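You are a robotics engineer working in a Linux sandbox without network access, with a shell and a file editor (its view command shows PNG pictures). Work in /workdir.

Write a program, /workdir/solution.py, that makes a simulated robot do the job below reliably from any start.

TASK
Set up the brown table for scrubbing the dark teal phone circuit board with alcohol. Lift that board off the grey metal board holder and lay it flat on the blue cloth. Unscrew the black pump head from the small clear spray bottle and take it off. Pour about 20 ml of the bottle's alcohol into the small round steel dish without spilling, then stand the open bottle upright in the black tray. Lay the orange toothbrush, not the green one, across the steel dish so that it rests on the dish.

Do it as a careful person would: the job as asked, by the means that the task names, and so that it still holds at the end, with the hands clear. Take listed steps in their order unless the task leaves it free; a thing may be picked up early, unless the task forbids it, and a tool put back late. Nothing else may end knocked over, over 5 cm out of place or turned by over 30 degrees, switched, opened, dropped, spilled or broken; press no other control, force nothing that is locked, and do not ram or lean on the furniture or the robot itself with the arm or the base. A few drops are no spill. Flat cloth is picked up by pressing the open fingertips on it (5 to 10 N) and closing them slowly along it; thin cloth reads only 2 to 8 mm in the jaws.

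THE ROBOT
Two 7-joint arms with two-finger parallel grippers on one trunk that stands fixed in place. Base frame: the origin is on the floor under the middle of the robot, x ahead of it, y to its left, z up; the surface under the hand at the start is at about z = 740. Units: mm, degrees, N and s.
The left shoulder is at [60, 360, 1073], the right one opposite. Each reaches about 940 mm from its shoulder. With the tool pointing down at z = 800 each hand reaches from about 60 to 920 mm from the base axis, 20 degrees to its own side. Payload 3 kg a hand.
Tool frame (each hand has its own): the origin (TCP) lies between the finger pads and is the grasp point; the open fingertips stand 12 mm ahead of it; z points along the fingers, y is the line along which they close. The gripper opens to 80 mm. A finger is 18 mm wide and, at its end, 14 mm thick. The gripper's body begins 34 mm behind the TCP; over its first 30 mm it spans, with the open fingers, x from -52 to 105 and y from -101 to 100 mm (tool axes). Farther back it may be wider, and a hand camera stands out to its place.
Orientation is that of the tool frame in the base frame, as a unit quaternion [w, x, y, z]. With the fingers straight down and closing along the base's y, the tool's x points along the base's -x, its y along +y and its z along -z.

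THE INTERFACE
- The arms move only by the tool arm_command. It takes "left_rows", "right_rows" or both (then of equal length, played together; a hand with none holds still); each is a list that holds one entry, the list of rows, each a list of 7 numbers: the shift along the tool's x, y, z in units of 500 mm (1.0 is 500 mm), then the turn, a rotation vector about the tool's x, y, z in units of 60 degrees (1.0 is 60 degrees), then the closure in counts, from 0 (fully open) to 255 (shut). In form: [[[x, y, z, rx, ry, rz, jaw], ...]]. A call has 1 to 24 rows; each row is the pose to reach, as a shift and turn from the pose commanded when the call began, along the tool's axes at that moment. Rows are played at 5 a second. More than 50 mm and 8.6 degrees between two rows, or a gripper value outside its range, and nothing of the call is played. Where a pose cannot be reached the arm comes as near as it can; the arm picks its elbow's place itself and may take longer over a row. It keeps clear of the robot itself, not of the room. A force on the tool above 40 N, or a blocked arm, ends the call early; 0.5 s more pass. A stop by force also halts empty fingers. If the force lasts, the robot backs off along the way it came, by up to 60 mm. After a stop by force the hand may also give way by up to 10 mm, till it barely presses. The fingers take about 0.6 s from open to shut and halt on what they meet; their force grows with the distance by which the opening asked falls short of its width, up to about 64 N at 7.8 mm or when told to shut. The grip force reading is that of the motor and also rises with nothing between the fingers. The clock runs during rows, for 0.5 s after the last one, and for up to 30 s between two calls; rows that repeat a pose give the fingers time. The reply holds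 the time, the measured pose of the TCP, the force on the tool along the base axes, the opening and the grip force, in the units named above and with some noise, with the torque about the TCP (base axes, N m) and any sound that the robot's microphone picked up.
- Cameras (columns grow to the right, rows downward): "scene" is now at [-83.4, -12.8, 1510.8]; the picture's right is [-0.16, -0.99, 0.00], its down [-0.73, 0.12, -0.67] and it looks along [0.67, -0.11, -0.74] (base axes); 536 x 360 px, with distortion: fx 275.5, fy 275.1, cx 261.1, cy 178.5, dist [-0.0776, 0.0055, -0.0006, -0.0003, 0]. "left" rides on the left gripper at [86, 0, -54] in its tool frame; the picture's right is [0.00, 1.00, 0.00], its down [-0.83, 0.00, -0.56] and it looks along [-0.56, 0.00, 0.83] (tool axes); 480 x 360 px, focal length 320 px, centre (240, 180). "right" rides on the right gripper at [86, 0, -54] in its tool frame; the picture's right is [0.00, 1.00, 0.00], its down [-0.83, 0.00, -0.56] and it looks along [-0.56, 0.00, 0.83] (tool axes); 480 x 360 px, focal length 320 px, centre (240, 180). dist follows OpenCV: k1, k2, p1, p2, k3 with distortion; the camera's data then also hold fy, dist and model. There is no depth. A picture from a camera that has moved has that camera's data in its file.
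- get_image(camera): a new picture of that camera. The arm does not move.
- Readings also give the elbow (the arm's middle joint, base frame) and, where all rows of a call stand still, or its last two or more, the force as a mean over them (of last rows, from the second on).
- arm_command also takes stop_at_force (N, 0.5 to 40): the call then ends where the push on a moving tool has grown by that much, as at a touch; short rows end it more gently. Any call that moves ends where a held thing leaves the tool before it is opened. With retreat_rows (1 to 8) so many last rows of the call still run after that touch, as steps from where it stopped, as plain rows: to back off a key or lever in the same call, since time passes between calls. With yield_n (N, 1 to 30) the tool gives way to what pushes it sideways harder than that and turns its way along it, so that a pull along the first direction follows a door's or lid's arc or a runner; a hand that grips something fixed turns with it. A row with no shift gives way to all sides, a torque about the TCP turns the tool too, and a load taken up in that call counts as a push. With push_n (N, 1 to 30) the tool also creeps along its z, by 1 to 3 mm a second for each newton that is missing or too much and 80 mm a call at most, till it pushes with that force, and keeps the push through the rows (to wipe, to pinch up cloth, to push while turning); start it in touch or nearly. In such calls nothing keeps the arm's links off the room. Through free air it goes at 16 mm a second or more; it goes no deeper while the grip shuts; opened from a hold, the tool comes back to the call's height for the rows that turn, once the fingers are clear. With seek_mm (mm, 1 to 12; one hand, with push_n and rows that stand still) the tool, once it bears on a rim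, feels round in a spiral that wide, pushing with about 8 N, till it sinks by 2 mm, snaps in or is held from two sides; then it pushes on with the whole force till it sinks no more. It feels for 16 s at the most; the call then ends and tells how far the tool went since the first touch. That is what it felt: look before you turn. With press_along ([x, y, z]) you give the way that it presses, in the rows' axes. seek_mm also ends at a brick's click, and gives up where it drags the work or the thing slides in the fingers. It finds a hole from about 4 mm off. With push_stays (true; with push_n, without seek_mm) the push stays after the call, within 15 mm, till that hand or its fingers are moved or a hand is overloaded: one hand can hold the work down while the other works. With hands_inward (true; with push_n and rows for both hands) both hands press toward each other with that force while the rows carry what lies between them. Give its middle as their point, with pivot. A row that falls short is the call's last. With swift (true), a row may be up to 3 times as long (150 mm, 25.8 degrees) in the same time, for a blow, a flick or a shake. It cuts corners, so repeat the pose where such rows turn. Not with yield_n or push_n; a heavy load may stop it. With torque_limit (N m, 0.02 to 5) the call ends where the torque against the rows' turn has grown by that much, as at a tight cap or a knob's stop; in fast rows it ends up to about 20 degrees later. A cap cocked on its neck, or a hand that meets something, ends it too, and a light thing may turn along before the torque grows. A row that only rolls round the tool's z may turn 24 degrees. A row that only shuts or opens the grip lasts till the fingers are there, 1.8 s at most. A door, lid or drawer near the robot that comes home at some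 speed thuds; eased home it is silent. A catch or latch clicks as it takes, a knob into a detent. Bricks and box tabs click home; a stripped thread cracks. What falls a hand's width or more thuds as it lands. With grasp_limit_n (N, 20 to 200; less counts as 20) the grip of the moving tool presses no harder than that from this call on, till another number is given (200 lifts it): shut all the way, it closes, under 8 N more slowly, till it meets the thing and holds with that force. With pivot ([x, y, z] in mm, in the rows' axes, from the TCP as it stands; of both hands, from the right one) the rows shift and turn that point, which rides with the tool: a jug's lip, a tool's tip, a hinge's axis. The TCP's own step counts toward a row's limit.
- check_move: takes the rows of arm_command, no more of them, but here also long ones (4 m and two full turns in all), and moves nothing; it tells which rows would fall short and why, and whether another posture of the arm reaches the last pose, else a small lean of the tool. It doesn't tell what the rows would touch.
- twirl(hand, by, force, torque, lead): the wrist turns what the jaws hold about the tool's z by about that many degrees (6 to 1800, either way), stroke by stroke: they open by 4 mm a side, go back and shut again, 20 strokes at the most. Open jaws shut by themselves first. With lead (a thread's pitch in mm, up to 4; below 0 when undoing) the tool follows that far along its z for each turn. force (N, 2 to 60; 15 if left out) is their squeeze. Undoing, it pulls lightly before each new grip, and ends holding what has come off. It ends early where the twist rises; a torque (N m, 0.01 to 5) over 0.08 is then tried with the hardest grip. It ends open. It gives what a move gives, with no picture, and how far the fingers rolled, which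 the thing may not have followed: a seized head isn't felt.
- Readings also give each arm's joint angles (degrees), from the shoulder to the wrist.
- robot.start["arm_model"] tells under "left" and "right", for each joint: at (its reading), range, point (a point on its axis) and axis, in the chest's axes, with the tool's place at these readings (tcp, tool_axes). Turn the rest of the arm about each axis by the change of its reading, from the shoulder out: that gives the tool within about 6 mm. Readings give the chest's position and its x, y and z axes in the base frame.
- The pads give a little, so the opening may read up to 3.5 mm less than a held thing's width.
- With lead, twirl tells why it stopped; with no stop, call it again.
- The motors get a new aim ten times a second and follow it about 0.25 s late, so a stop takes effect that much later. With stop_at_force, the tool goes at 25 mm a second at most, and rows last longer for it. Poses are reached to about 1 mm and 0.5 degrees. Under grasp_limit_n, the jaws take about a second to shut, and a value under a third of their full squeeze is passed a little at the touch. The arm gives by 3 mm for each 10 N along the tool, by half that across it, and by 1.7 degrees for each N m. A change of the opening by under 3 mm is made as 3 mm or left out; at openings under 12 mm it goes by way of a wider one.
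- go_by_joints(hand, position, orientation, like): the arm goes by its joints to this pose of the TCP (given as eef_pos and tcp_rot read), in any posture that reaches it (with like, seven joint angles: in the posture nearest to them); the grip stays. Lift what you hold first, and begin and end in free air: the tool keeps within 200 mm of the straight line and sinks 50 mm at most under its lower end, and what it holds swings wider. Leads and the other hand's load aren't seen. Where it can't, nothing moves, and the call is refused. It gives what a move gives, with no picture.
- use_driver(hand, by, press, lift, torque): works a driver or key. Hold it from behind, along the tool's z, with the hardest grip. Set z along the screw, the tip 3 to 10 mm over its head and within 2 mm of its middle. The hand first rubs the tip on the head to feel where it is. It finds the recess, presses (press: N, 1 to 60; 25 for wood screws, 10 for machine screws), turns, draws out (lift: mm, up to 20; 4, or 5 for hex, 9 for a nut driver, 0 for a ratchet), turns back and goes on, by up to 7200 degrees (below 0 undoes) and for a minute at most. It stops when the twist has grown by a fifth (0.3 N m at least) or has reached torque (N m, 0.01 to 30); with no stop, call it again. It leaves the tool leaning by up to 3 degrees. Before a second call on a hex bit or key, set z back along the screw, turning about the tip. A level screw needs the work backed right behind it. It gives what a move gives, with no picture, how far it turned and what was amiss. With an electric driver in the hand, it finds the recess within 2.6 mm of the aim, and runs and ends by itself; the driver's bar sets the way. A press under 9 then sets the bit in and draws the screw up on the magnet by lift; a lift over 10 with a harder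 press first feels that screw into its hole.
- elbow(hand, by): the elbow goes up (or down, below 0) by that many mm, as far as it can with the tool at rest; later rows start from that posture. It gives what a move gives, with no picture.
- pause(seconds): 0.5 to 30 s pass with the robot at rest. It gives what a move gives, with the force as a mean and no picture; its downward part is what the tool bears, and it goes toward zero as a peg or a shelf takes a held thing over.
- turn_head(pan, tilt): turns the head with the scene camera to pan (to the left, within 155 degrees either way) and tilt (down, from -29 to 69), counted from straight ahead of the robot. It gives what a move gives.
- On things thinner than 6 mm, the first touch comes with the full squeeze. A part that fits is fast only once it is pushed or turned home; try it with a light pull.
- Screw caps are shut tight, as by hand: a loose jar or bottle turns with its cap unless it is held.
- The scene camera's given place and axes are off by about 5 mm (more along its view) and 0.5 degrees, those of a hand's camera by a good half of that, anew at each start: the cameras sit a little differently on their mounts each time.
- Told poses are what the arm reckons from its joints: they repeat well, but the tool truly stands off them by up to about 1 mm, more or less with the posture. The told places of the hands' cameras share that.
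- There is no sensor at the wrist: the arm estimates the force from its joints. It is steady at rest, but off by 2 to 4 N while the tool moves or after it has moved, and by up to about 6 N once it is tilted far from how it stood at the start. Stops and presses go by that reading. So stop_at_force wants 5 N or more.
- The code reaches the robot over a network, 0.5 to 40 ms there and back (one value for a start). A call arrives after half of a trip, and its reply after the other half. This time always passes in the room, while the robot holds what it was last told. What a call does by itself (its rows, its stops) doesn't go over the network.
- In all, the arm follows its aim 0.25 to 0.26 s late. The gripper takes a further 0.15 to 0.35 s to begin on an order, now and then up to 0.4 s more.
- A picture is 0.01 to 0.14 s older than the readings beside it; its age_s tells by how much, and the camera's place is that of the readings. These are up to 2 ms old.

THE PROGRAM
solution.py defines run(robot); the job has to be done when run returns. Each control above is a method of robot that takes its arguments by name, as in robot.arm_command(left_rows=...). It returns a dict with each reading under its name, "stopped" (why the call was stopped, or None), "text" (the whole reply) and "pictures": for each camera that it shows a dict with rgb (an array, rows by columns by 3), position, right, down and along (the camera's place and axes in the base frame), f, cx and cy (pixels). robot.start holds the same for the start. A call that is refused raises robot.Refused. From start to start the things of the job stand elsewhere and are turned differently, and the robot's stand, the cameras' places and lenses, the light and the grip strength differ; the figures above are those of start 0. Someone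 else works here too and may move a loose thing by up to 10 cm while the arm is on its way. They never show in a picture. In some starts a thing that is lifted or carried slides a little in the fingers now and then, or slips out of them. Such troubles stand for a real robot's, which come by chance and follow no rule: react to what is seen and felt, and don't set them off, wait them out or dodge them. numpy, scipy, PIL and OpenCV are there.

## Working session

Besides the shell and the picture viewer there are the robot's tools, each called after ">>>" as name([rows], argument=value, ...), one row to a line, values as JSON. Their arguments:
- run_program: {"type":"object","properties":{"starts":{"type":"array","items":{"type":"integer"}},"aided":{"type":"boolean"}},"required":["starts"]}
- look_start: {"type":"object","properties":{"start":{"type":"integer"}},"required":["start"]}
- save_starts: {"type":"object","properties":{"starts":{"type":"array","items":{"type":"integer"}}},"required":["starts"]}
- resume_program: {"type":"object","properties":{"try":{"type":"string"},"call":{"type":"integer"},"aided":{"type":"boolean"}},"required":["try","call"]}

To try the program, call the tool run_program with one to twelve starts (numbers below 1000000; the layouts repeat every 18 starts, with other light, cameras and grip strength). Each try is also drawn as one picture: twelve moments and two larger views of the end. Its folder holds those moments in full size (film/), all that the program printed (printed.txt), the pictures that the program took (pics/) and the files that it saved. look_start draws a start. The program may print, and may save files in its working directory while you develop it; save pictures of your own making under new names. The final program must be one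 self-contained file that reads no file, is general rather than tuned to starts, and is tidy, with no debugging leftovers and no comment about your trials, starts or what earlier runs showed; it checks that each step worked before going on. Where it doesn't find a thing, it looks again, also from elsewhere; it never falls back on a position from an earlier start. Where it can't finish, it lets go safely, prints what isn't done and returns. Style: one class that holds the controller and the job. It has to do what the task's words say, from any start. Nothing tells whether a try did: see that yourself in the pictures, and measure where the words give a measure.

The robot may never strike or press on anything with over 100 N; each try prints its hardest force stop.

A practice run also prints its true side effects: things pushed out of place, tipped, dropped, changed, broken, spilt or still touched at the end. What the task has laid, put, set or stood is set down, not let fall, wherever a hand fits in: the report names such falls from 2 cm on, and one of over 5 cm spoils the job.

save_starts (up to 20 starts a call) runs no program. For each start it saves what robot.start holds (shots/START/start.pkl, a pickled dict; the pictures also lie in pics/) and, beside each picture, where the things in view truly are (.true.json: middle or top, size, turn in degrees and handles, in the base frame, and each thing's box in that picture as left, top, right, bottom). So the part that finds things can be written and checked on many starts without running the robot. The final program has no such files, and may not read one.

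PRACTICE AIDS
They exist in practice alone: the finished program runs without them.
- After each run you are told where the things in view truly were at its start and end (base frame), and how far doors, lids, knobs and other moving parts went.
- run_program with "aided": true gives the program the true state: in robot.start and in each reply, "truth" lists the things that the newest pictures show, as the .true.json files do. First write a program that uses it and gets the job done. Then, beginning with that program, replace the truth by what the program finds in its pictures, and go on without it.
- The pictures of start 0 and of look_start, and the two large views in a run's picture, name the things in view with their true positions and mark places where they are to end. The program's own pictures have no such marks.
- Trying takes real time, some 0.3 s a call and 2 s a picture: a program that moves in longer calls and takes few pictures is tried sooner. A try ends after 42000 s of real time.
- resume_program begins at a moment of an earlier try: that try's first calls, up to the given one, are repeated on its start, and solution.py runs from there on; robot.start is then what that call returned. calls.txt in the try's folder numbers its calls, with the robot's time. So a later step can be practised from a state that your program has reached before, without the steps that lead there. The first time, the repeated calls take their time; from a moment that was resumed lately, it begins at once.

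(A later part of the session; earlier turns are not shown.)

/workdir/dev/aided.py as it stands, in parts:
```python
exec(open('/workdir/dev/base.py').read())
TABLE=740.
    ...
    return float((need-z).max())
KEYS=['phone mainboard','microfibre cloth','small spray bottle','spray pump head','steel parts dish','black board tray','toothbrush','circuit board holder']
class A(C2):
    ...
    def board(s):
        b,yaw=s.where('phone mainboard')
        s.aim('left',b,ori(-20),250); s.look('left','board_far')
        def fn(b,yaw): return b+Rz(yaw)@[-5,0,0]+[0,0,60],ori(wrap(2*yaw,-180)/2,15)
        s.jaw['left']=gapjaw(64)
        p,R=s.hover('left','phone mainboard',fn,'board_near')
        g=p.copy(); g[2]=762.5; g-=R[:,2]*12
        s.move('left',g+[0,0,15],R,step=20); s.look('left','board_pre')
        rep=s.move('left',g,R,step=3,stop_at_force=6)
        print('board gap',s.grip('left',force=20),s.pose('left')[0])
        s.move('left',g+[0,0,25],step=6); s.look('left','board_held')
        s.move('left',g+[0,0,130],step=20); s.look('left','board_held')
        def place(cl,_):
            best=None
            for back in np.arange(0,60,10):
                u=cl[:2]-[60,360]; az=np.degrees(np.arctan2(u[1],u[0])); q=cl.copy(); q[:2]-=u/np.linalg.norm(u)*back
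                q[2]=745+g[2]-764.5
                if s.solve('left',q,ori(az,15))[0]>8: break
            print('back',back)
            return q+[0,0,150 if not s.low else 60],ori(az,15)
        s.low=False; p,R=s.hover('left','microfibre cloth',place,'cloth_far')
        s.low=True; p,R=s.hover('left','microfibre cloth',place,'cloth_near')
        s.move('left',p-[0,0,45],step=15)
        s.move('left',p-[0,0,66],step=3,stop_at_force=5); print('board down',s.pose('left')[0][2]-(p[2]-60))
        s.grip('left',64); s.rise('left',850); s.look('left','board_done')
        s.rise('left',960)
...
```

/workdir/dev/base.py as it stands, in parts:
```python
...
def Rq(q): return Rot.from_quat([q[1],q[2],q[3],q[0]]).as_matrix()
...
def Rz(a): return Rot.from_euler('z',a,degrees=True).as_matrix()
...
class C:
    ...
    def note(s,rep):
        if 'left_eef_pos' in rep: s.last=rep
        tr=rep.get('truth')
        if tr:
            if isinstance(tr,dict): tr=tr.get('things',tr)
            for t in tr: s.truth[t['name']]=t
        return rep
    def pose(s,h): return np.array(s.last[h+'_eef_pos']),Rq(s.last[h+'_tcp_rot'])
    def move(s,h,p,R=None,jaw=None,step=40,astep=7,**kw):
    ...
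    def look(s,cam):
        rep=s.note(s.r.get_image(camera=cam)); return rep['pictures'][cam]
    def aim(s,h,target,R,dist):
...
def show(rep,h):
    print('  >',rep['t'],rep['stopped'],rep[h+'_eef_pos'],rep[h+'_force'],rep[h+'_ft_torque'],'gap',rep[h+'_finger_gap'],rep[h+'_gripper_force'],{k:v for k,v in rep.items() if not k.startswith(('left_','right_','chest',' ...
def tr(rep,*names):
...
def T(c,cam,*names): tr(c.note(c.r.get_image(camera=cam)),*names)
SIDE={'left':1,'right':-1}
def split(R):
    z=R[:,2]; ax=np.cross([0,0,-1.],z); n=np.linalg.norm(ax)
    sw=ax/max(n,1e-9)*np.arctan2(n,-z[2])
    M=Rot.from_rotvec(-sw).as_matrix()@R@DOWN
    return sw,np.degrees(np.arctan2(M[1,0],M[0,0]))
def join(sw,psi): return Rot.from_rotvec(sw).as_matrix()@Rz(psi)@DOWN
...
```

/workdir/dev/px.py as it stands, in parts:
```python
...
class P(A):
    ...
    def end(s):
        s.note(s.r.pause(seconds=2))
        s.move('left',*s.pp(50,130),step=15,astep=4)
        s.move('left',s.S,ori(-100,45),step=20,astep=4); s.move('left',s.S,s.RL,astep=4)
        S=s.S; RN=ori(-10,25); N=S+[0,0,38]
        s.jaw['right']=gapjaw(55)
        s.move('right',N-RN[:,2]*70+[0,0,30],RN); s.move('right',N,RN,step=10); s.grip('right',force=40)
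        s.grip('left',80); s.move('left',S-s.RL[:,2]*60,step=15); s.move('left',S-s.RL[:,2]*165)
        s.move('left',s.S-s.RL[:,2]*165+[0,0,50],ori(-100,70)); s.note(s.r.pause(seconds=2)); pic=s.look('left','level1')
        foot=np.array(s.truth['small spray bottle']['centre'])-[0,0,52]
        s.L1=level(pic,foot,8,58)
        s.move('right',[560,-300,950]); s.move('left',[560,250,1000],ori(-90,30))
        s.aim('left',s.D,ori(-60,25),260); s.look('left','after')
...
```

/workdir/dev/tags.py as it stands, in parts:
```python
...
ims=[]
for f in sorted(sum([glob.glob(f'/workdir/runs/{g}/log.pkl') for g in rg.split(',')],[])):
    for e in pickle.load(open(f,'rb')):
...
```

View /workdir/pics/m2.png

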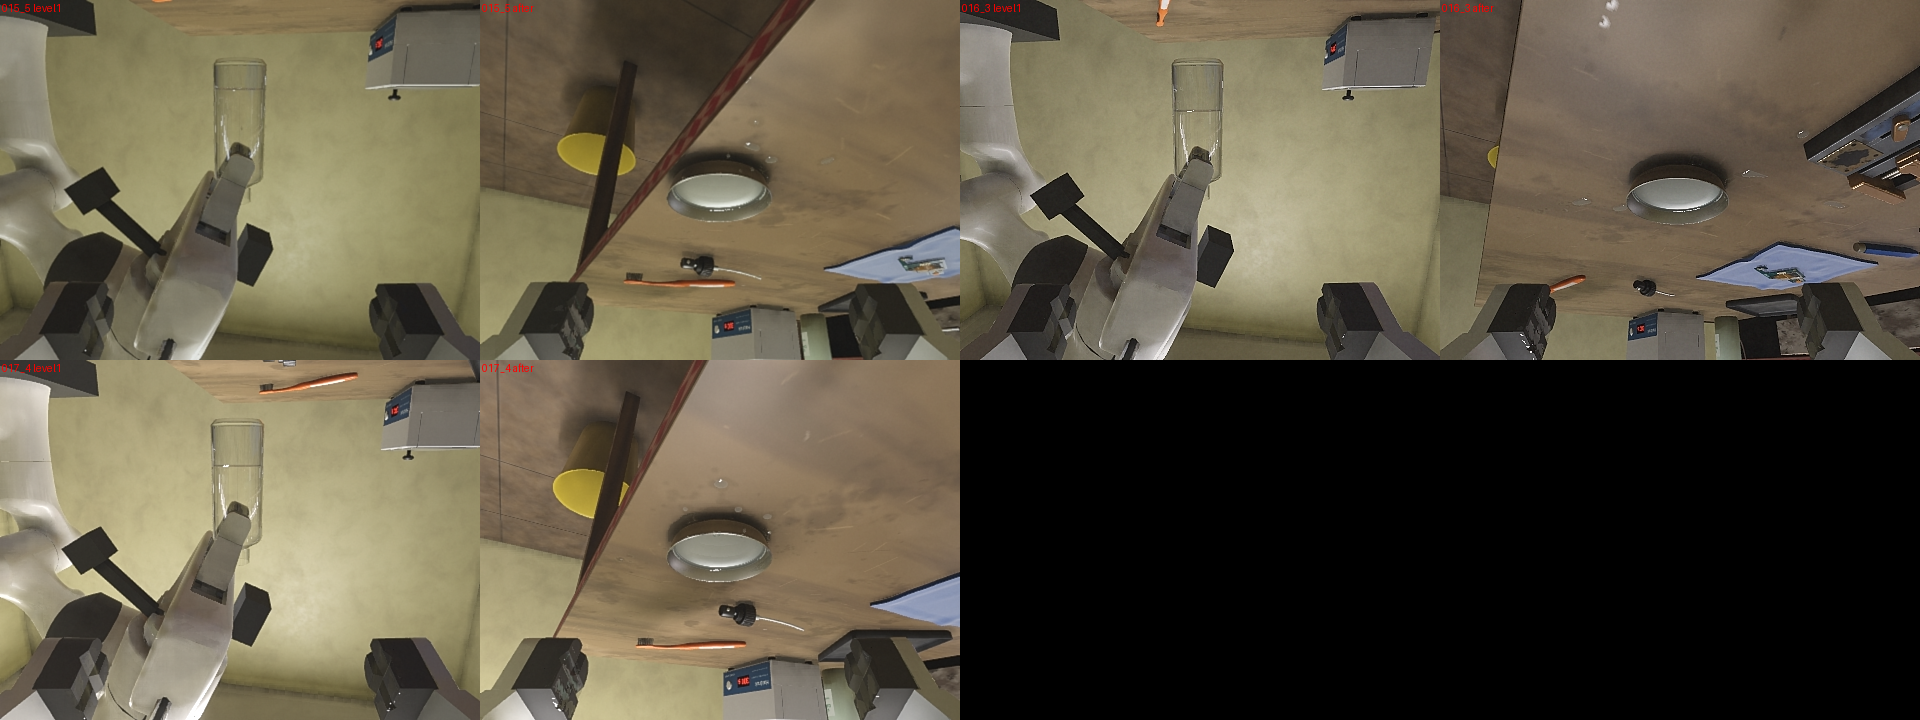

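```bash
cd /workdir; cat > dev/inhand.py <<'E'
exec(open('/workdir/dev/base.py').read())
import glob,sys
for f in sorted(sum([glob.glob(f'/workdir/runs/{g}/log.pkl') for g in sys.argv[1].split(',')],[])):
    out=[];prev={};last={}
    for e in pickle.load(open(f,'rb')):
        st=e['state']
        for n in ['phone mainboard','small spray bottle','spray pump head','toothbrush']:
            t=e['truth'].get(n)
            if t is None or t is last.get(n): continue
            last[n]=t
            for h in SIDE:
                r=Rq(st[h+'_tcp_rot']).T@(np.array(t['centre'])-st[h+'_eef_pos'])
                if np.linalg.norm(r)<60 and st[h+'_gripper_force']>8:
                    o=prev.get((n,h))
                    if o is None or np.abs(r-o).max()>2.2: out.append(f"{e['tag']}:{n.split()[-1][:5]}{h[0]}{np.round(r).astype(int).tolist()}".replace(' ','')); prev[n,h]=r
    print(f.split('/')[-2],' '.join(out))
E
python3 dev/inhand.py '013*,016*'
```

```text
013_start2 board_held:mainbl[-6,0,10] bottle_held:bottlr[0,0,51] bottle_held:headr[0,0,43] left_held:bottll[-15,0,0] left_held:headl[-23,0,0] twirled:headl[-33,0,0] cap_loose:headl[-28,0,-1] pump_held:headr[-44,0,1] prepour:bottll[-15,0,-2] neck_held:bottlr[10,1,24] brush_held:toothr[10,1,6]
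013_start3 board_held:mainbl[-6,0,10] bottle_held:bottlr[0,0,52] bottle_held:headr[0,0,43] left_held:bottll[-15,0,1] left_held:headl[-24,0,1] twirled:headl[-34,0,1] cap_loose:headl[-28,0,1] pump_held:headr[-42,0,-1] neck_held:bottlr[9,-1,19] brush_held:toothr[-31,35,30]
013_start4 board_held:mainbl[-6,-1,10] bottle_held:bottlr[2,0,51] bottle_held:headr[2,0,43] left_held:bottll[-15,-1,1] left_held:headl[-23,0,1] twirled:headl[-34,-1,1] cap_loose:headl[-28,-1,0] pump_held:headr[-43,-1,-1] neck_held:bottlr[11,0,20]
013_start5 board_held:mainbl[-6,0,10] bottle_held:bottlr[0,0,51] bottle_held:headr[0,0,43] left_held:bottll[-15,1,0] left_held:headl[-23,0,0] twirled:headl[-34,0,0] cap_loose:headl[-27,1,0] pump_held:headr[-44,0,0] neck_held:bottlr[10,0,22]
013_start6 board_held:mainbl[-6,-1,10] bottle_held:bottlr[0,0,51] bottle_held:headr[0,0,43] left_held:bottll[-15,-1,1] left_held:headl[-24,-1,1] twirled:headl[-34,0,1] cap_loose:headl[-28,-1,1] pump_held:headr[-44,0,1] neck_held:bottlr[12,0,20] brush_held:toothr[-12,-1,5]
013_start7 board_held:mainbl[-6,0,10] bottle_held:bottlr[0,0,50] bottle_held:headr[0,0,42] left_held:bottll[-14,0,1] left_held:headl[-22,0,1] twirled:headl[-34,0,1] cap_loose:headl[-27,0,1] pump_held:headr[-43,0,0] neck_held:bottlr[11,0,21]
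016_start3 level1:bottlr[10,0,26]
```

```bash
cd /workdir; python3 - <<'E'
import json,glob,pickle,numpy as np
for k in range(18):
    T={}
    for f in glob.glob(f'shots/{k}/pics/*.true.json'):
        for t in json.load(open(f))['things']:
            if t['name']=='toothbrush' and t['centre'][0]>780 and t['centre'][1]>200: continue
            T[t['name']]=t
    s=pickle.load(open(f'shots/{k}/start.pkl','rb'))
    def g(n,y=0):
        t=T.get(n)
        if not t: return '-'
        c=t.get('centre',t.get('top')); return f"{c[0]:.0f},{c[1]:.0f}"+(f"/{t['yaw']:.0f}" if y else '')
    print(k,'brd',g('phone mainboard'),'clo',g('microfibre cloth'),'bot',g('small spray bottle'),'dish',g('steel parts dish'),'tray',g('black board tray',1),'bru',g('toothbrush',1),'L',np.int_(s['left_eef_pos']),'R',np.int_(s['right_eef_pos']))
E
cat > dev/ortho.py <<'E'
import numpy as np, cv2, pickle, glob
def project(pic,P):
    d=np.asarray(P,np.float32)-np.float32(pic['position']); z=np.maximum(d@np.float32(pic['along']),1)
    x,y=d@np.float32(pic['right'])/z,d@np.float32(pic['down'])/z
    if 'dist' in pic:
        k1,k2,p1,p2,k3=pic['dist']; r=np.minimum(x*x+y*y,3); g=1+r*(k1+r*(k2+r*k3))
        x,y=x*g+2*p1*x*y+p2*(r+2*x*x),y*g+p1*(r+2*y*y)+2*p2*x*y
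    return np.float32(pic['cx']+pic['f']*x-.5),np.float32(pic['cy']+pic.get('fy',pic['f'])*y-.5)
def ortho(pic,x0,x1,y0,y1,z,res,img=None):
    X,Y=np.meshgrid(np.arange(x1,x0,-res),np.arange(y1,y0,-res),indexing='ij')
    u,v=project(pic,np.stack([X,Y,np.full(X.shape,z)],-1))
    return cv2.remap(pic['rgb'] if img is None else img,u,v,cv2.INTER_LINEAR)
def logs(g,*tags):
    for f in sorted(sum([glob.glob(f'/workdir/runs/{x}/log.pkl') for x in g.split(',')],[])):
        for e in pickle.load(open(f,'rb')):
            if e['tag'] in tags: e['run']=f.split('/')[-2]; yield e
def sheet(ims,cols,out):
    h=max(i.shape[0] for i in ims); w=max(i.shape[1] for i in ims); W=np.zeros((h*((len(ims)+cols-1)//cols),w*cols,3),np.uint8)
    for k,i in enumerate(ims):
        if i.ndim==2: i=np.dstack([i]*3)
        W[k//cols*h:k//cols*h+i.shape[0],k%cols*w:k%cols*w+i.shape[1]]=np.clip(i,0,255)
    cv2.imwrite(out,W[...,::-1])
E
python3 - <<'E'
exec(open('/workdir/dev/ortho.py').read())
ims=[]
for e in logs('013_start2,013_start3,013_start5,013_start7','survey'):
    o=ortho(e['pic'],200,1300,-900,900,740,2)
    for x in range(200,1301,200): cv2.putText(o,str(x),(0,(1300-x)//2),0,.4,(255,255,0))
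    for y in range(-800,901,200): cv2.putText(o,'|'+str(y),((900-y)//2,545),0,.4,(255,255,0))
    ims.append(o)
print({k:v for k,v in e['pic'].items() if k!='rgb'})
sheet(ims,2,'/workdir/pics/m1.png')
E
```

```text
0 brd 549,350 clo 703,48 bot 528,0 dish 447,62 tray 694,-191/-112 bru 438,-250/-76 L [ 616  200 1008] R [ 503 -214 1047]
1 brd 621,221 clo 803,-52 bot 600,-129 dish 620,79 tray 651,-495/29 bru 702,-288/52 L [ 628  192 1038] R [ 570 -294 1041]
2 brd 605,250 clo 753,-52 bot 584,-100 dish 420,161 tray 896,-299/-174 bru 429,-263/-160 L [ 529  139 1052] R [ 464 -277 1062]
3 brd 602,300 clo 753,-2 bot 581,-50 dish 489,145 tray 949,-224/64 bru 471,-257/-110 L [ 527  175 1053] R [ 537 -182 1035]
4 brd 636,250 clo 803,-52 bot 615,-100 dish 486,-112 tray 892,-281/29 bru 607,-413/-156 L [ 675  149 1032] R [ 585 -327 1074]
5 brd 571,289 clo 753,48 bot 550,-61 dish 400,93 tray 933,-184/-157 bru 504,-201/-167 L [610 265 998] R [ 579 -298 1014]
6 brd 525,300 clo 753,-2 bot 504,-50 dish 516,164 tray 842,-221/80 bru 517,-180/102 L [ 528  205 1056] R [ 611 -214 1020]
7 brd 525,300 clo 753,-2 bot 504,-50 dish 640,247 tray 757,-193/-90 bru 595,-5/70 L [ 616  298 1045] R [ 541 -129 1084]
8 brd 532,300 clo 753,-2 bot 511,-50 dish 523,73 tray 556,-290/-108 bru 621,-28/-100 L [ 511  232 1084] R [ 488 -187 1078]
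9 brd 521,246 clo 703,-2 bot 500,-104 dish 427,0 tray 511,-405/35 bru 333,-344/75 L [ 480   61 1030] R [ 591 -349 1068]
10 brd 536,300 clo 753,-2 bot 515,-50 dish 394,-83 tray 568,-417/-77 bru 560,-202/-41 L [ 575  173 1023] R [ 460 -305 1038]
11 brd 571,236 clo 753,-2 bot 550,-114 dish 414,19 tray 828,-214/169 bru 520,-358/-74 L [ 513  166 1005] R [ 439 -302  998]
12 brd 621,295 clo 803,48 bot 600,-55 dish 457,-22 tray 907,-223/-82 bru 661,-187/-21 L [525 233 992] R [ 547 -273 1049]
13 brd 571,306 clo 753,48 bot 550,-44 dish 401,56 tray 807,-162/-169 bru 503,-182/39 L [ 634  242 1064] R [ 600 -193 1038]
14 brd 571,300 clo 753,48 bot 550,-50 dish 401,268 tray 858,-182/22 bru 661,-272/-106 L [ 608  257 1087] R [ 592 -199 1023]
15 brd 571,266 clo 753,-2 bot 550,-84 dish 597,16 tray 572,-404/72 bru 415,-344/103 L [ 567  182 1044] R [ 529 -376 1085]
16 brd 583,250 clo 803,-52 bot 562,-100 dish 543,105 tray 790,-279/29 bru 541,-410/70 L [ 538  111 1036] R [ 446 -300 1079]
17 brd 621,253 clo 803,-2 bot 600,-97 dish 616,-1 tray 640,-360/-150 bru 528,-170/177 L [ 555  213 1096] R [ 509 -300 1059]
{'position': array([ -84.8,   -4.2, 1507.5]), 'right': array([-0.0522, -0.9986,  0.    ]), 'down': array([-0.7642,  0.04  , -0.6437]), 'along': array([ 0.6428, -0.0336, -0.7653]), 'f': 299.3, 'cx': 261.1, 'cy': 178.5, 'fy': 298.9, 'dist': array([-0.0776,  0.0055, -0.0006, -0.0003,  0.    ]), 'model': 'radial', 'age_s': 0.034}
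```

View /workdir/pics/m1.png

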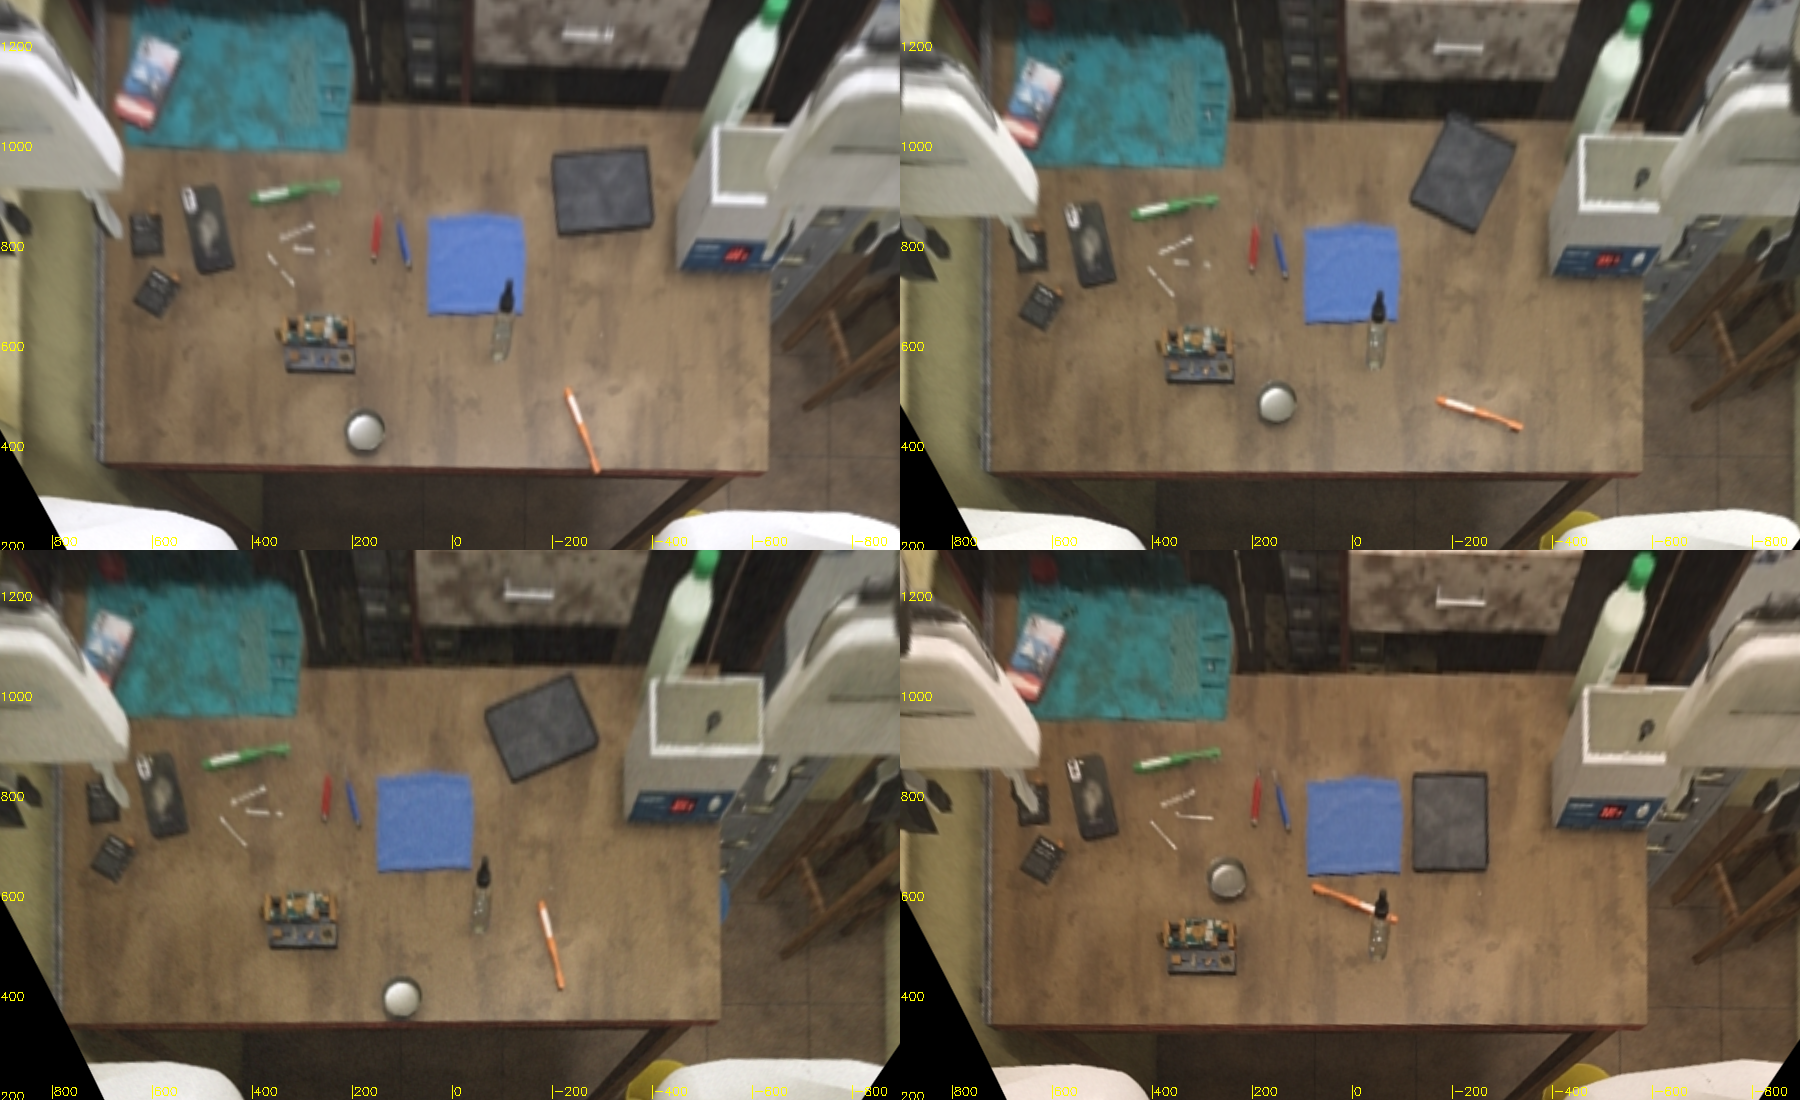

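>>> save_starts(starts=[18,19,20,21,22,23,24,25,26,27,28,29,30,31,32,33,34,35,36,37])

```text
shots/18: start.pkl, pics/000_scene.true.json, pics/000_right.true.json, pics/000_left.true.json
shots/19: start.pkl, pics/000_scene.true.json, pics/000_right.true.json, pics/000_left.true.json
shots/20: start.pkl, pics/000_scene.true.json, pics/000_right.true.json, pics/000_left.true.json
shots/21: start.pkl, pics/000_scene.true.json, pics/000_right.true.json, pics/000_left.true.json
shots/22: start.pkl, pics/000_scene.true.json, pics/000_right.true.json, pics/000_left.true.json
shots/23: start.pkl, pics/000_scene.true.json, pics/000_right.true.json, pics/000_left.true.json
shots/24: start.pkl, pics/000_scene.true.json, pics/000_right.true.json, pics/000_left.true.json
shots/25: start.pkl, pics/000_scene.true.json, pics/000_right.true.json, pics/000_left.true.json
shots/26: start.pkl, pics/000_scene.true.json, pics/000_right.true.json, pics/000_left.true.json
shots/27: start.pkl, pics/000_scene.true.json, pics/000_right.true.json, pics/000_left.true.json
shots/28: start.pkl, pics/000_scene.true.json, pics/000_right.true.json, pics/000_left.true.json
shots/29: start.pkl, pics/000_scene.true.json, pics/000_right.true.json, pics/000_left.true.json
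shots/30: start.pkl, pics/000_scene.true.json, pics/000_right.true.json, pics/000_left.true.json
shots/31: start.pkl, pics/000_scene.true.json, pics/000_right.true.json, pics/000_left.true.json
shots/32: start.pkl, pics/000_scene.true.json, pics/000_right.true.json, pics/000_left.true.json
shots/33: start.pkl, pics/000_scene.true.json, pics/000_right.true.json, pics/000_left.true.json
shots/34: start.pkl, pics/000_scene.true.json, pics/000_right.true.json, pics/000_left.true.json
shots/35: start.pkl, pics/000_scene.true.json, pics/000_right.true.json, pics/000_left.true.json
shots/36: start.pkl, pics/000_scene.true.json, pics/000_right.true.json, pics/000_left.true.json
shots/37: start.pkl, pics/000_scene.true.json, pics/000_right.true.json, pics/000_left.true.json
```

```bash
cd /workdir; python3 - <<'E'
exec(open('/workdir/dev/ortho.py').read())
ims=[]
for k in range(6):
    s=pickle.load(open(f'/workdir/shots/{k}/start.pkl','rb'))
    p=s['pictures']['left' if k%2 else 'right']['rgb']
    for box in [(40,160),(320,440)]:
        o=cv2.resize(p[255:360,box[0]:box[1]],None,fx=4,fy=4,interpolation=cv2.INTER_CUBIC)
        o=np.uint8(255*(o/255.)**.6)
        for u in range(box[0],box[1],20): cv2.putText(o,'|'+str(u),((u-box[0])*4-3,10),0,.35,(255,0,0))
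        for v in range(260,360,20): cv2.putText(o,'-'+str(v),(0,(v-255)*4+3),0,.35,(255,0,0))
        ims.append(o)
sheet(ims,4,'/workdir/pics/m1.png')
E
```

```text
(no output)
```

View /workdir/pics/m1.png

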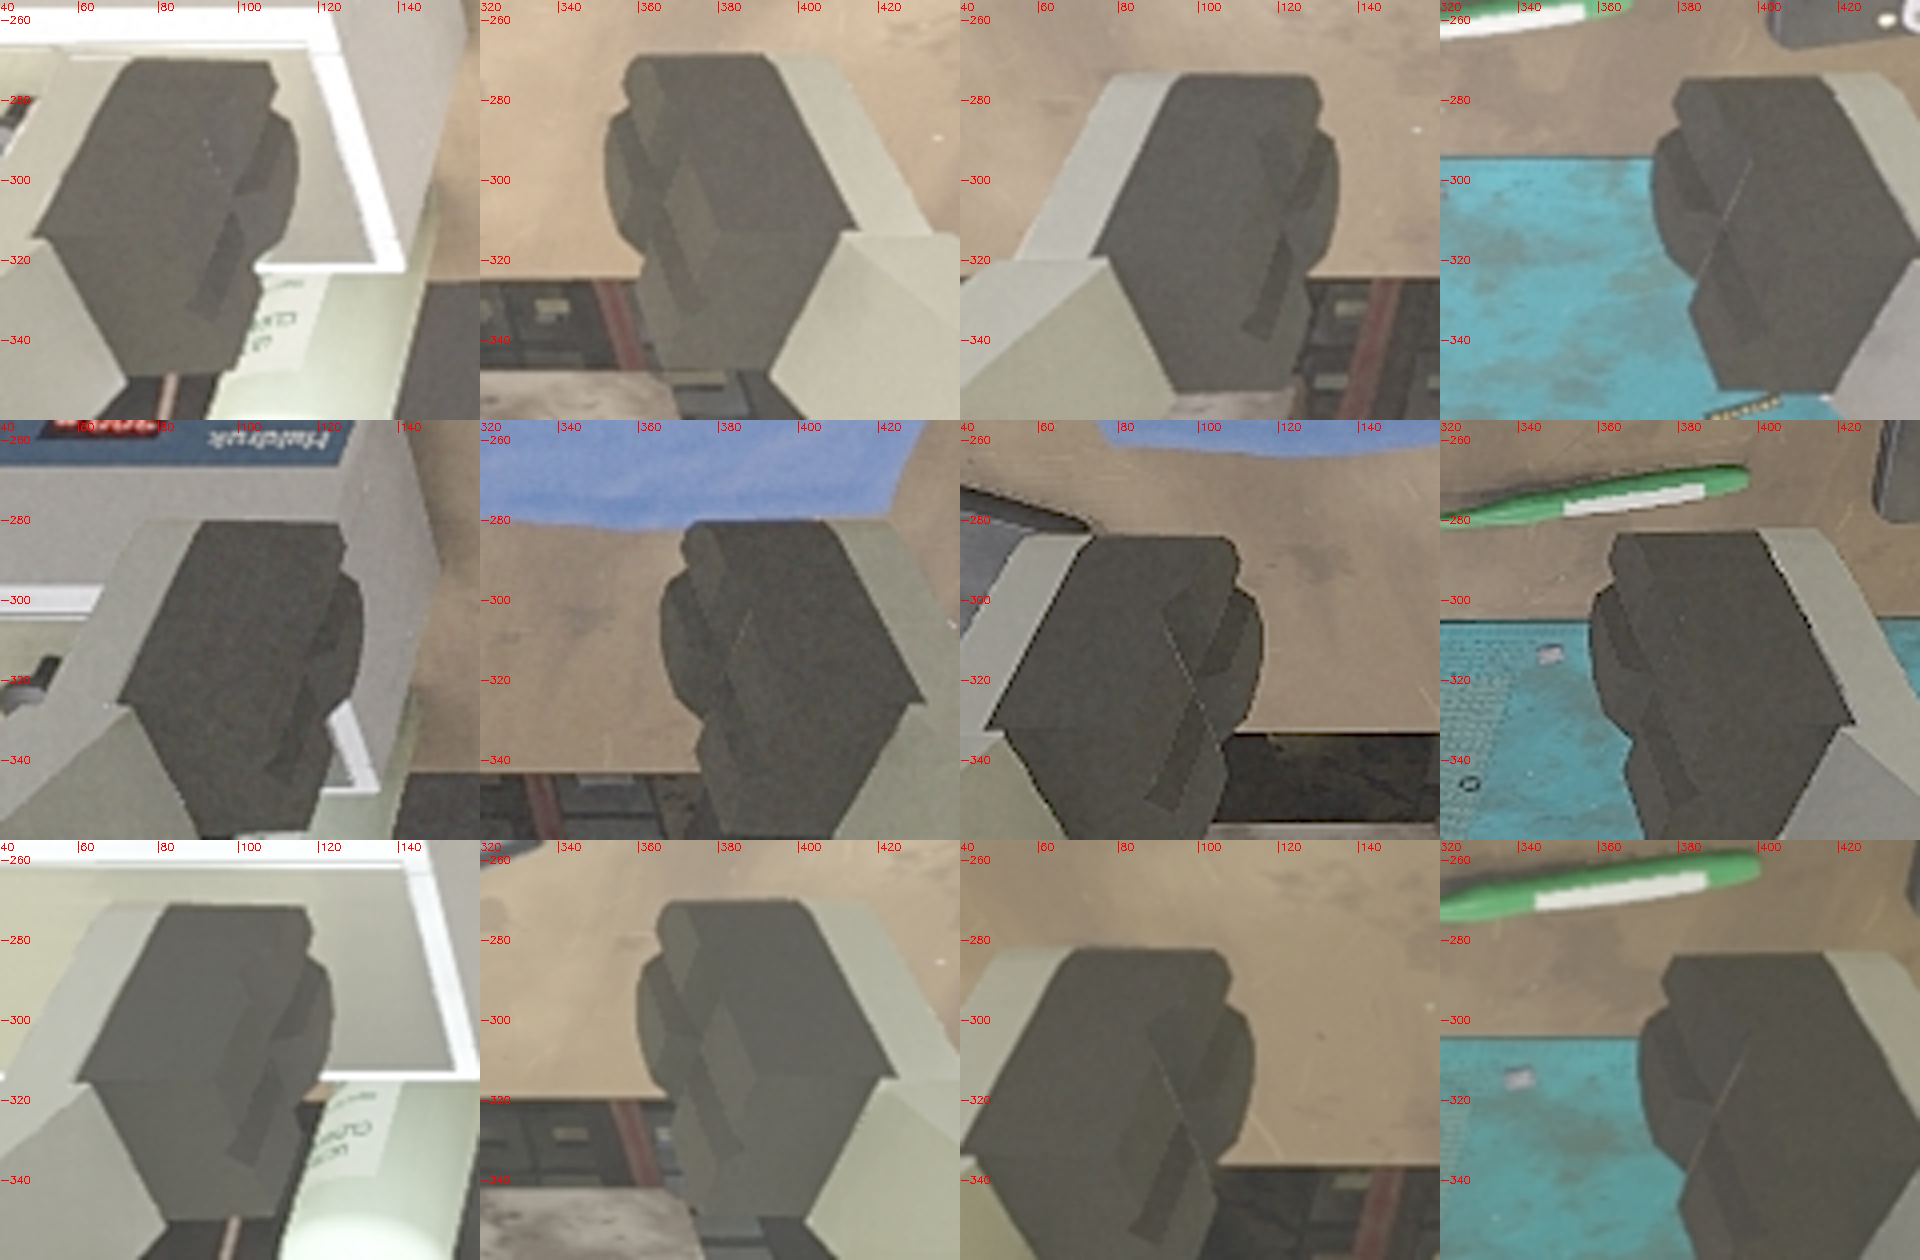

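```bash
cd /workdir; cat > dev/fing.py <<'E'
exec(open('/workdir/dev/ortho.py').read()); exec(open('/workdir/dev/base.py').read())
import itertools
from scipy.optimize import minimize
def sample(pic,img,P):
    u,v=project(pic,P); sh=u.shape
    return cv2.remap(img,u.reshape(-1,sh[-1]),v.reshape(-1,sh[-1]),cv2.INTER_LINEAR,borderMode=cv2.BORDER_CONSTANT,borderValue=np.nan).reshape(sh)
def search(score,c,span,step,levels=5):
    c=np.array(c,float); step=np.array(step,float); n=np.round(np.array(span)/step)
    for _ in range(levels):
        G=c+np.array(list(itertools.product(*[np.arange(-k,k+1) for k in n])))*step
        s=score(G); c=G[s.argmax()]; step=step/2; n=np.minimum(n,2)
    return c,s.max()
D=[]
for k in range(38):
    s=pickle.load(open(f'/workdir/shots/{k}/start.pkl','rb'))
    for h in SIDE:
        p=s['pictures'][h]; R=Rq(s[h+'_tcp_rot'])
        q=dict(p,position=R.T@(np.array(p['position'])-s[h+'_eef_pos']),**{a:R.T@p[a] for a in('right','down','along')})
        q['L']=cv2.GaussianBlur(np.sqrt(p['rgb'].mean(2).astype(np.float32)),(0,0),1.5); D.append(q)
print(q['position'],q['along'],q['down'])
def model(m):
    zt,yo,zb,yb,yi=m; P=[];N=[]
    for sg in(1,-1):
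        for u in np.linspace(0,1,6):
            P+=[(9,sg*(42+5*u),zt),(9,sg*yo,-5+13*u),(5-10*u,sg*yb,zb),(-2*u,sg*yi,2-2*u)]; N+=[(0,0,1),(0,sg,0),(0,sg,0),(0,-sg,0)]
    return np.array(P),np.array(N)*.5
def sc(q,m):
    P,N=model(m)
    def f(G):
        X=P-G[:,None,:3]; X=X+np.radians(G[:,None,3:])*np.cross(q['along'],P-[9,0,0])
        return np.nan_to_num(np.clip(sample(q,q['L'],X+N)-sample(q,q['L'],X-N),-1,3)).mean(1)
    return f
if __name__=='__main__':
    m=np.array([11.,49,-7,48,40])
    for it in range(4):
        O=np.array([search(sc(q,m),[0,0,0,0],[10,8,10,0],[1,1,1,1],3)[0] for q in D]); 
        O-=np.median(O,0)
        for i in (0,1,3,4):
            vs=m[i]+np.arange(-2,2.01,.1)
            m[i]=vs[np.argmax([sum(sc(q,np.r_[m[:i],v,m[i+1:]])(o[None])[0] for q,o in zip(D,O)) for v in vs])]
        print(m)
    Rr=[search(sc(q,m),search(sc(q,m),[0,0,0,0],[10,8,10,0],[1,1,1,1],1)[0],[1,1,1,1],[.5,.5,.5,.25],4) for q in D]
    O=np.array([r[0] for r in Rr]); S=np.array([r[1] for r in Rr])
    A=np.array([q['right'],q['down'],q['along']])
    print('mean',O.mean(0),'sd',O.std(0),'cam axes sd',(O[:,:3]@A.T).std(0),'max',np.abs(O).max(0),'score',np.sort(S)[:5],np.median(S))
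    ims=[]
    for q,o in list(zip(D,O))[:8]:
        im=cv2.resize(q['rgb'][255:],None,fx=2,fy=2); u,v=project(q,model(m)[0]-o[:3])
        for a,b in zip(u,v): cv2.circle(im,(int(a*2+1),int((b-255)*2+1)),1,(255,0,0),-1)
        ims.append(im)
    sheet(ims,2,'/workdir/pics/m1.png')
E
python3 dev/fing.py
```

```text
[ 85.9   0.8 -54.2] [-0.5623  0.      0.8269] [-8.269e-01  4.000e-04 -5.623e-01]
[10.  48.1 -7.  47.7 38. ]
[ 9.7 48.  -7.  47.7 37.6]
[ 9.  47.8 -7.  48.1 37.2]
[ 8.9 49.8 -7.  48.1 37. ]
mean [ 1.09703947 -0.10361842 -1.00082237  0.00904605] sd [2.60270914 1.73117675 3.21863811 0.19329157] cam axes sd [1.73122016 1.90015221 3.67723197] max [7.25    5.      8.      0.40625] score [1.6613173 1.7053804 1.7973169 1.8456416 1.8595147] 2.2452548
```

View /workdir/pics/m1.png

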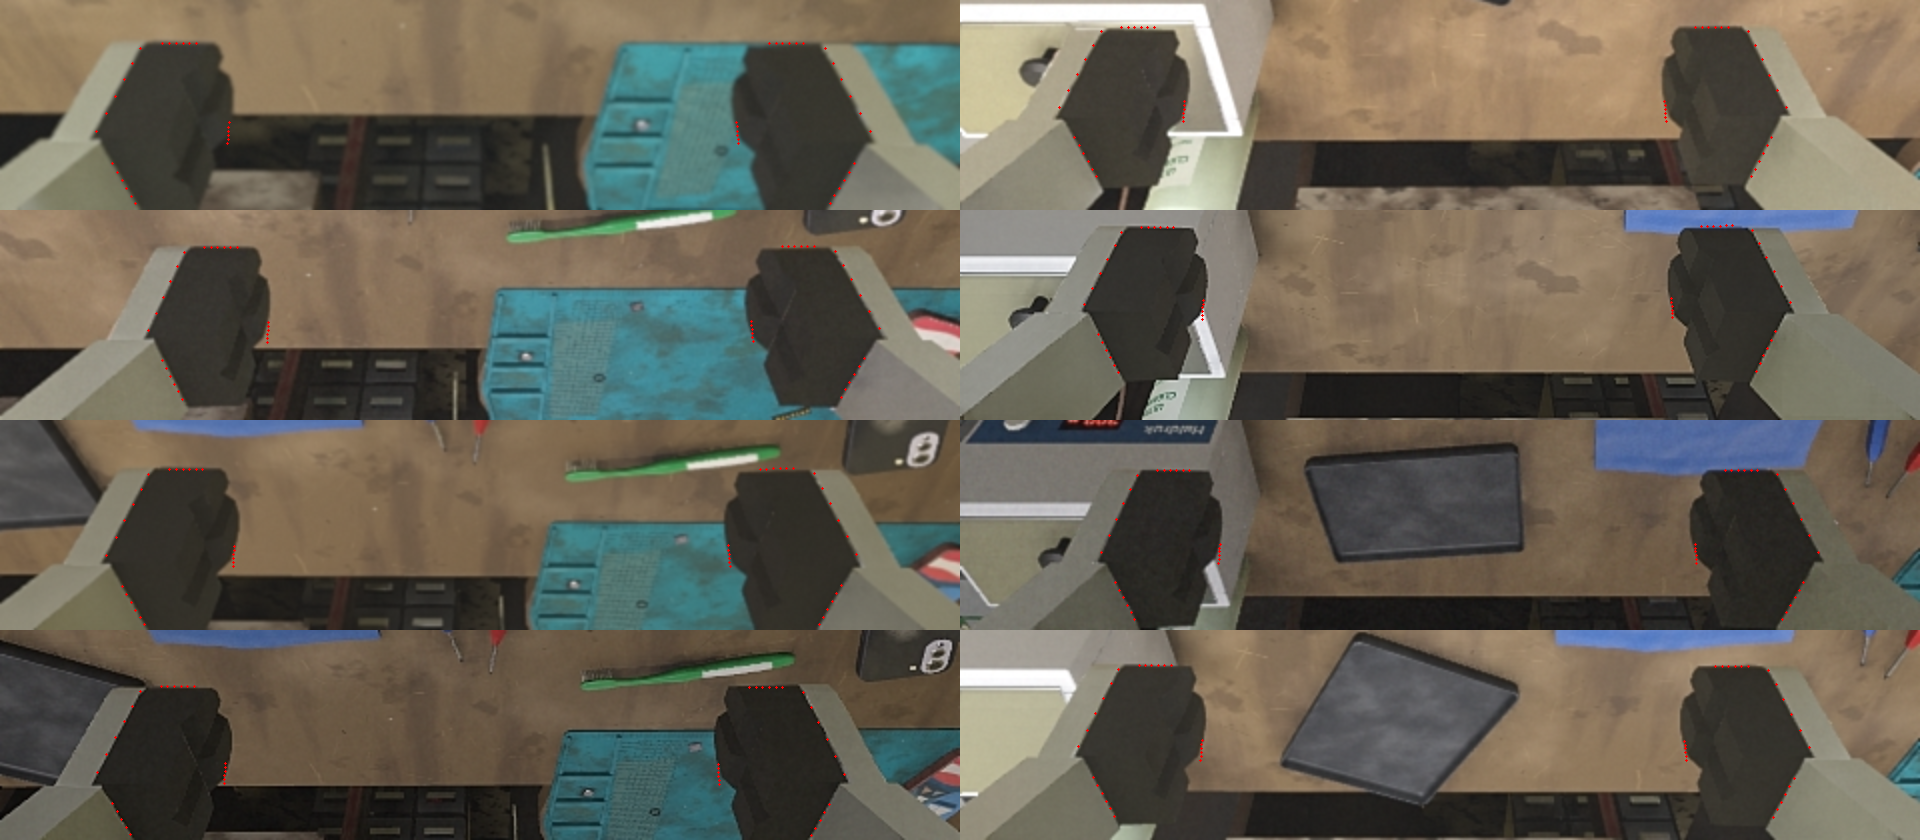

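```bash
cd /workdir; cat > dev/fing2.py <<'E'
exec(open('/workdir/dev/fing.py').read().split("if __name__")[0])
print('told',np.mean([q['position'] for q in D],0),np.std([q['position'] for q in D],0))
E=np.array([[(9,42.5,11),(9,47,11)],[(9,49.3,-5),(9,49.3,8)],[(6,47.8,-7),(-4,47.8,-7)]],float); NN=np.array([(0,0,1),(0,1,0),(0,1,0)],float)
U=np.linspace(0,1,6)
def model(E):
    P=(E[:,:1]+U[:,None]*(E[:,1:]-E[:,:1])).reshape(-1,3); N=np.repeat(NN,6,0)*.5
    return np.vstack([P,P*[1,-1,1]]),np.vstack([N,N*[1,-1,1]])
for it in range(4):
    O=[];Rs=[];S=[]
    for q in D:
        o,s=search(sc(q,E),[0,0,0,0],[10,8,11,0],[1,1,1,1],1); o,s=search(sc(q,E),o,[1.5,1.5,1.5,.75],[.5,.5,.5,.25],4); O.append(o); S.append(s)
    O=np.array(O); mu=O.mean(0); 
    E=E-np.einsum('e,ek->ek',NN@mu[:3],NN)[:,None]*0
    for q,o in zip(D,O):
        P,N=model(E); X=P-o[:3]+np.radians(o[3])*np.cross(q['along'],P-[9,0,0]); t=np.arange(-1.5,1.51,.05)
        pr=sample(q,q['L'],X[:,None]+N[:,None]*2*(t[:,None]+.3))-sample(q,q['L'],X[:,None]+N[:,None]*2*(t[:,None]-.3))
        Rs.append(t[np.nan_to_num(pr).argmax(1)])
    Rs=np.array(Rs); r=np.median(Rs.reshape(-1,2,3,6),(0,1))
    for e in range(3):
        a,b=np.polyfit(U,r[e],1); E[e,0]+=NN[e]*b; E[e,1]+=NN[e]*(a+b)
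    E-=mu[:3]*[1,0,1]
    print(it,'mu',mu.round(2),'res',np.median(np.abs(Rs)).round(2),np.percentile(np.abs(Rs),90).round(2),np.min(S).round(2),np.median(S).round(2),'sd',O.std(0).round(2))
print(E.round(2).tolist())
E
python3 dev/fing2.py
```

```text
[ 85.9   0.8 -54.2] [-0.5623  0.      0.8269] [-8.269e-01  4.000e-04 -5.623e-01]
told [ 85.96026627   0.16590998 -54.37294172] [0.34121039 0.56768389 0.26976679]
0 mu [ 1.06  0.11  0.03 -0.03] res 0.15 1.5 1.49 1.79 sd [2.76 1.81 3.59 0.42]
1 mu [ 0.15  0.03 -0.17 -0.1 ] res 0.2 1.5 1.53 1.85 sd [2.74 1.75 3.46 0.55]
2 mu [ 0.05 -0.07 -0.02 -0.07] res 0.4 0.9 1.62 2.04 sd [2.69 1.74 3.25 0.31]
3 mu [ 0.04 -0.11  0.01 -0.  ] res 0.1 0.25 1.95 2.48 sd [2.62 1.74 3.19 0.19]
[[[7.7, 42.5, 9.95], [7.7, 47.0, 10.06]], [[7.7, 49.93, -4.85], [7.7, 49.9, 8.15]], [[4.7, 47.25, -6.85], [-5.3, 47.19, -6.85]]]
```

```bash
cd /workdir; python3 - <<'E'
exec(open('/workdir/dev/ortho.py').read()); exec(open('/workdir/dev/base.py').read())
for k in (2,3,4,5):
    L=pickle.load(open(f'runs/013_start{k}/log.pkl','rb'))
    for h in SIDE:
        A=[]
        for e in L:
            if e['cam']==h:
                R=Rq(e['state'][h+'_tcp_rot']); p=e['pic']; A.append(np.r_[R.T@(p['position']-e['state'][h+'_eef_pos']),R.T@p['along']*100,R.T@p['right']*100])
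        A=np.array(A); print(k,h,A.mean(0).round(2),A.std(0).round(2))
E
python3 - <<'E'
exec(open('/workdir/dev/ortho.py').read()); exec(open('/workdir/dev/base.py').read())
ims=[]
for e in list(logs('013_start2,013_start3,013_start5','board_done'))+list(logs('013_start2,013_start3,013_start5','board_far')):
    t=e['truth']['phone mainboard']; c=np.array(t['centre']); R=Rz(t['yaw'])
    X,Y=np.meshgrid(np.arange(-75,75,.25),np.arange(40,-60,-.25))
    P=c+np.stack([X,Y,X*0-1.],-1)@R.T; u,v=project(e['pic'],P); o=cv2.remap(e['pic']['rgb'],u,v,cv2.INTER_CUBIC)
    o=np.uint8(255*(o/255.)**.7)
    for a in range(-70,71,10):
        cv2.putText(o,str(a),((a+75)*4-8,10),0,.35,(255,255,0))
        for b in range(-50,41,10): cv2.circle(o,((a+75)*4,(40-b)*4),1,(255,0,0),-1); cv2.putText(o,str(b),(0,(40-b)*4+3),0,.35,(255,255,0))
    ims.append(o)
sheet(ims,3,'/workdir/pics/m1.png')
E
```

```text
2 left [ 8.565e+01 -3.800e-01 -5.461e+01 -5.625e+01 -5.000e-02  8.268e+01
 -2.000e-02  1.000e+02  4.000e-02] [0.13 0.23 0.14 0.09 0.12 0.07 0.06 0.   0.12]
2 right [ 8.633e+01  7.600e-01 -5.414e+01 -5.624e+01 -3.000e-02  8.269e+01
 -3.000e-02  1.000e+02  1.000e-02] [0.13 0.14 0.13 0.06 0.12 0.04 0.08 0.   0.1 ]
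3 left [ 8.567e+01 -3.200e-01 -5.461e+01 -5.631e+01  9.000e-02  8.264e+01
  9.000e-02  1.000e+02 -5.000e-02] [0.14 0.17 0.18 0.07 0.1  0.05 0.09 0.   0.14]
3 right [ 8.625e+01  8.000e-01 -5.410e+01 -5.621e+01 -1.000e-02  8.271e+01
  1.300e-01  1.000e+02  9.000e-02] [0.18 0.18 0.14 0.09 0.12 0.06 0.12 0.   0.08]
4 left [ 8.565e+01 -4.200e-01 -5.469e+01 -5.625e+01  4.000e-02  8.268e+01
  2.000e-02  1.000e+02 -3.000e-02] [0.15 0.23 0.22 0.07 0.11 0.05 0.09 0.   0.11]
4 right [ 8.626e+01  8.100e-01 -5.418e+01 -5.621e+01 -3.000e-02  8.270e+01
  1.000e-02  1.000e+02  4.000e-02] [0.14 0.17 0.16 0.08 0.08 0.05 0.09 0.   0.1 ]
5 left [ 8.570e+01 -4.500e-01 -5.464e+01 -5.627e+01  5.000e-02  8.267e+01
  8.000e-02  1.000e+02 -0.000e+00] [0.15 0.19 0.18 0.07 0.12 0.05 0.06 0.   0.14]
5 right [ 8.623e+01  7.700e-01 -5.423e+01 -5.616e+01 -4.000e-02  8.274e+01
 -2.000e-02  1.000e+02  3.000e-02] [0.17 0.15 0.18 0.1  0.08 0.07 0.08 0.   0.07]
```

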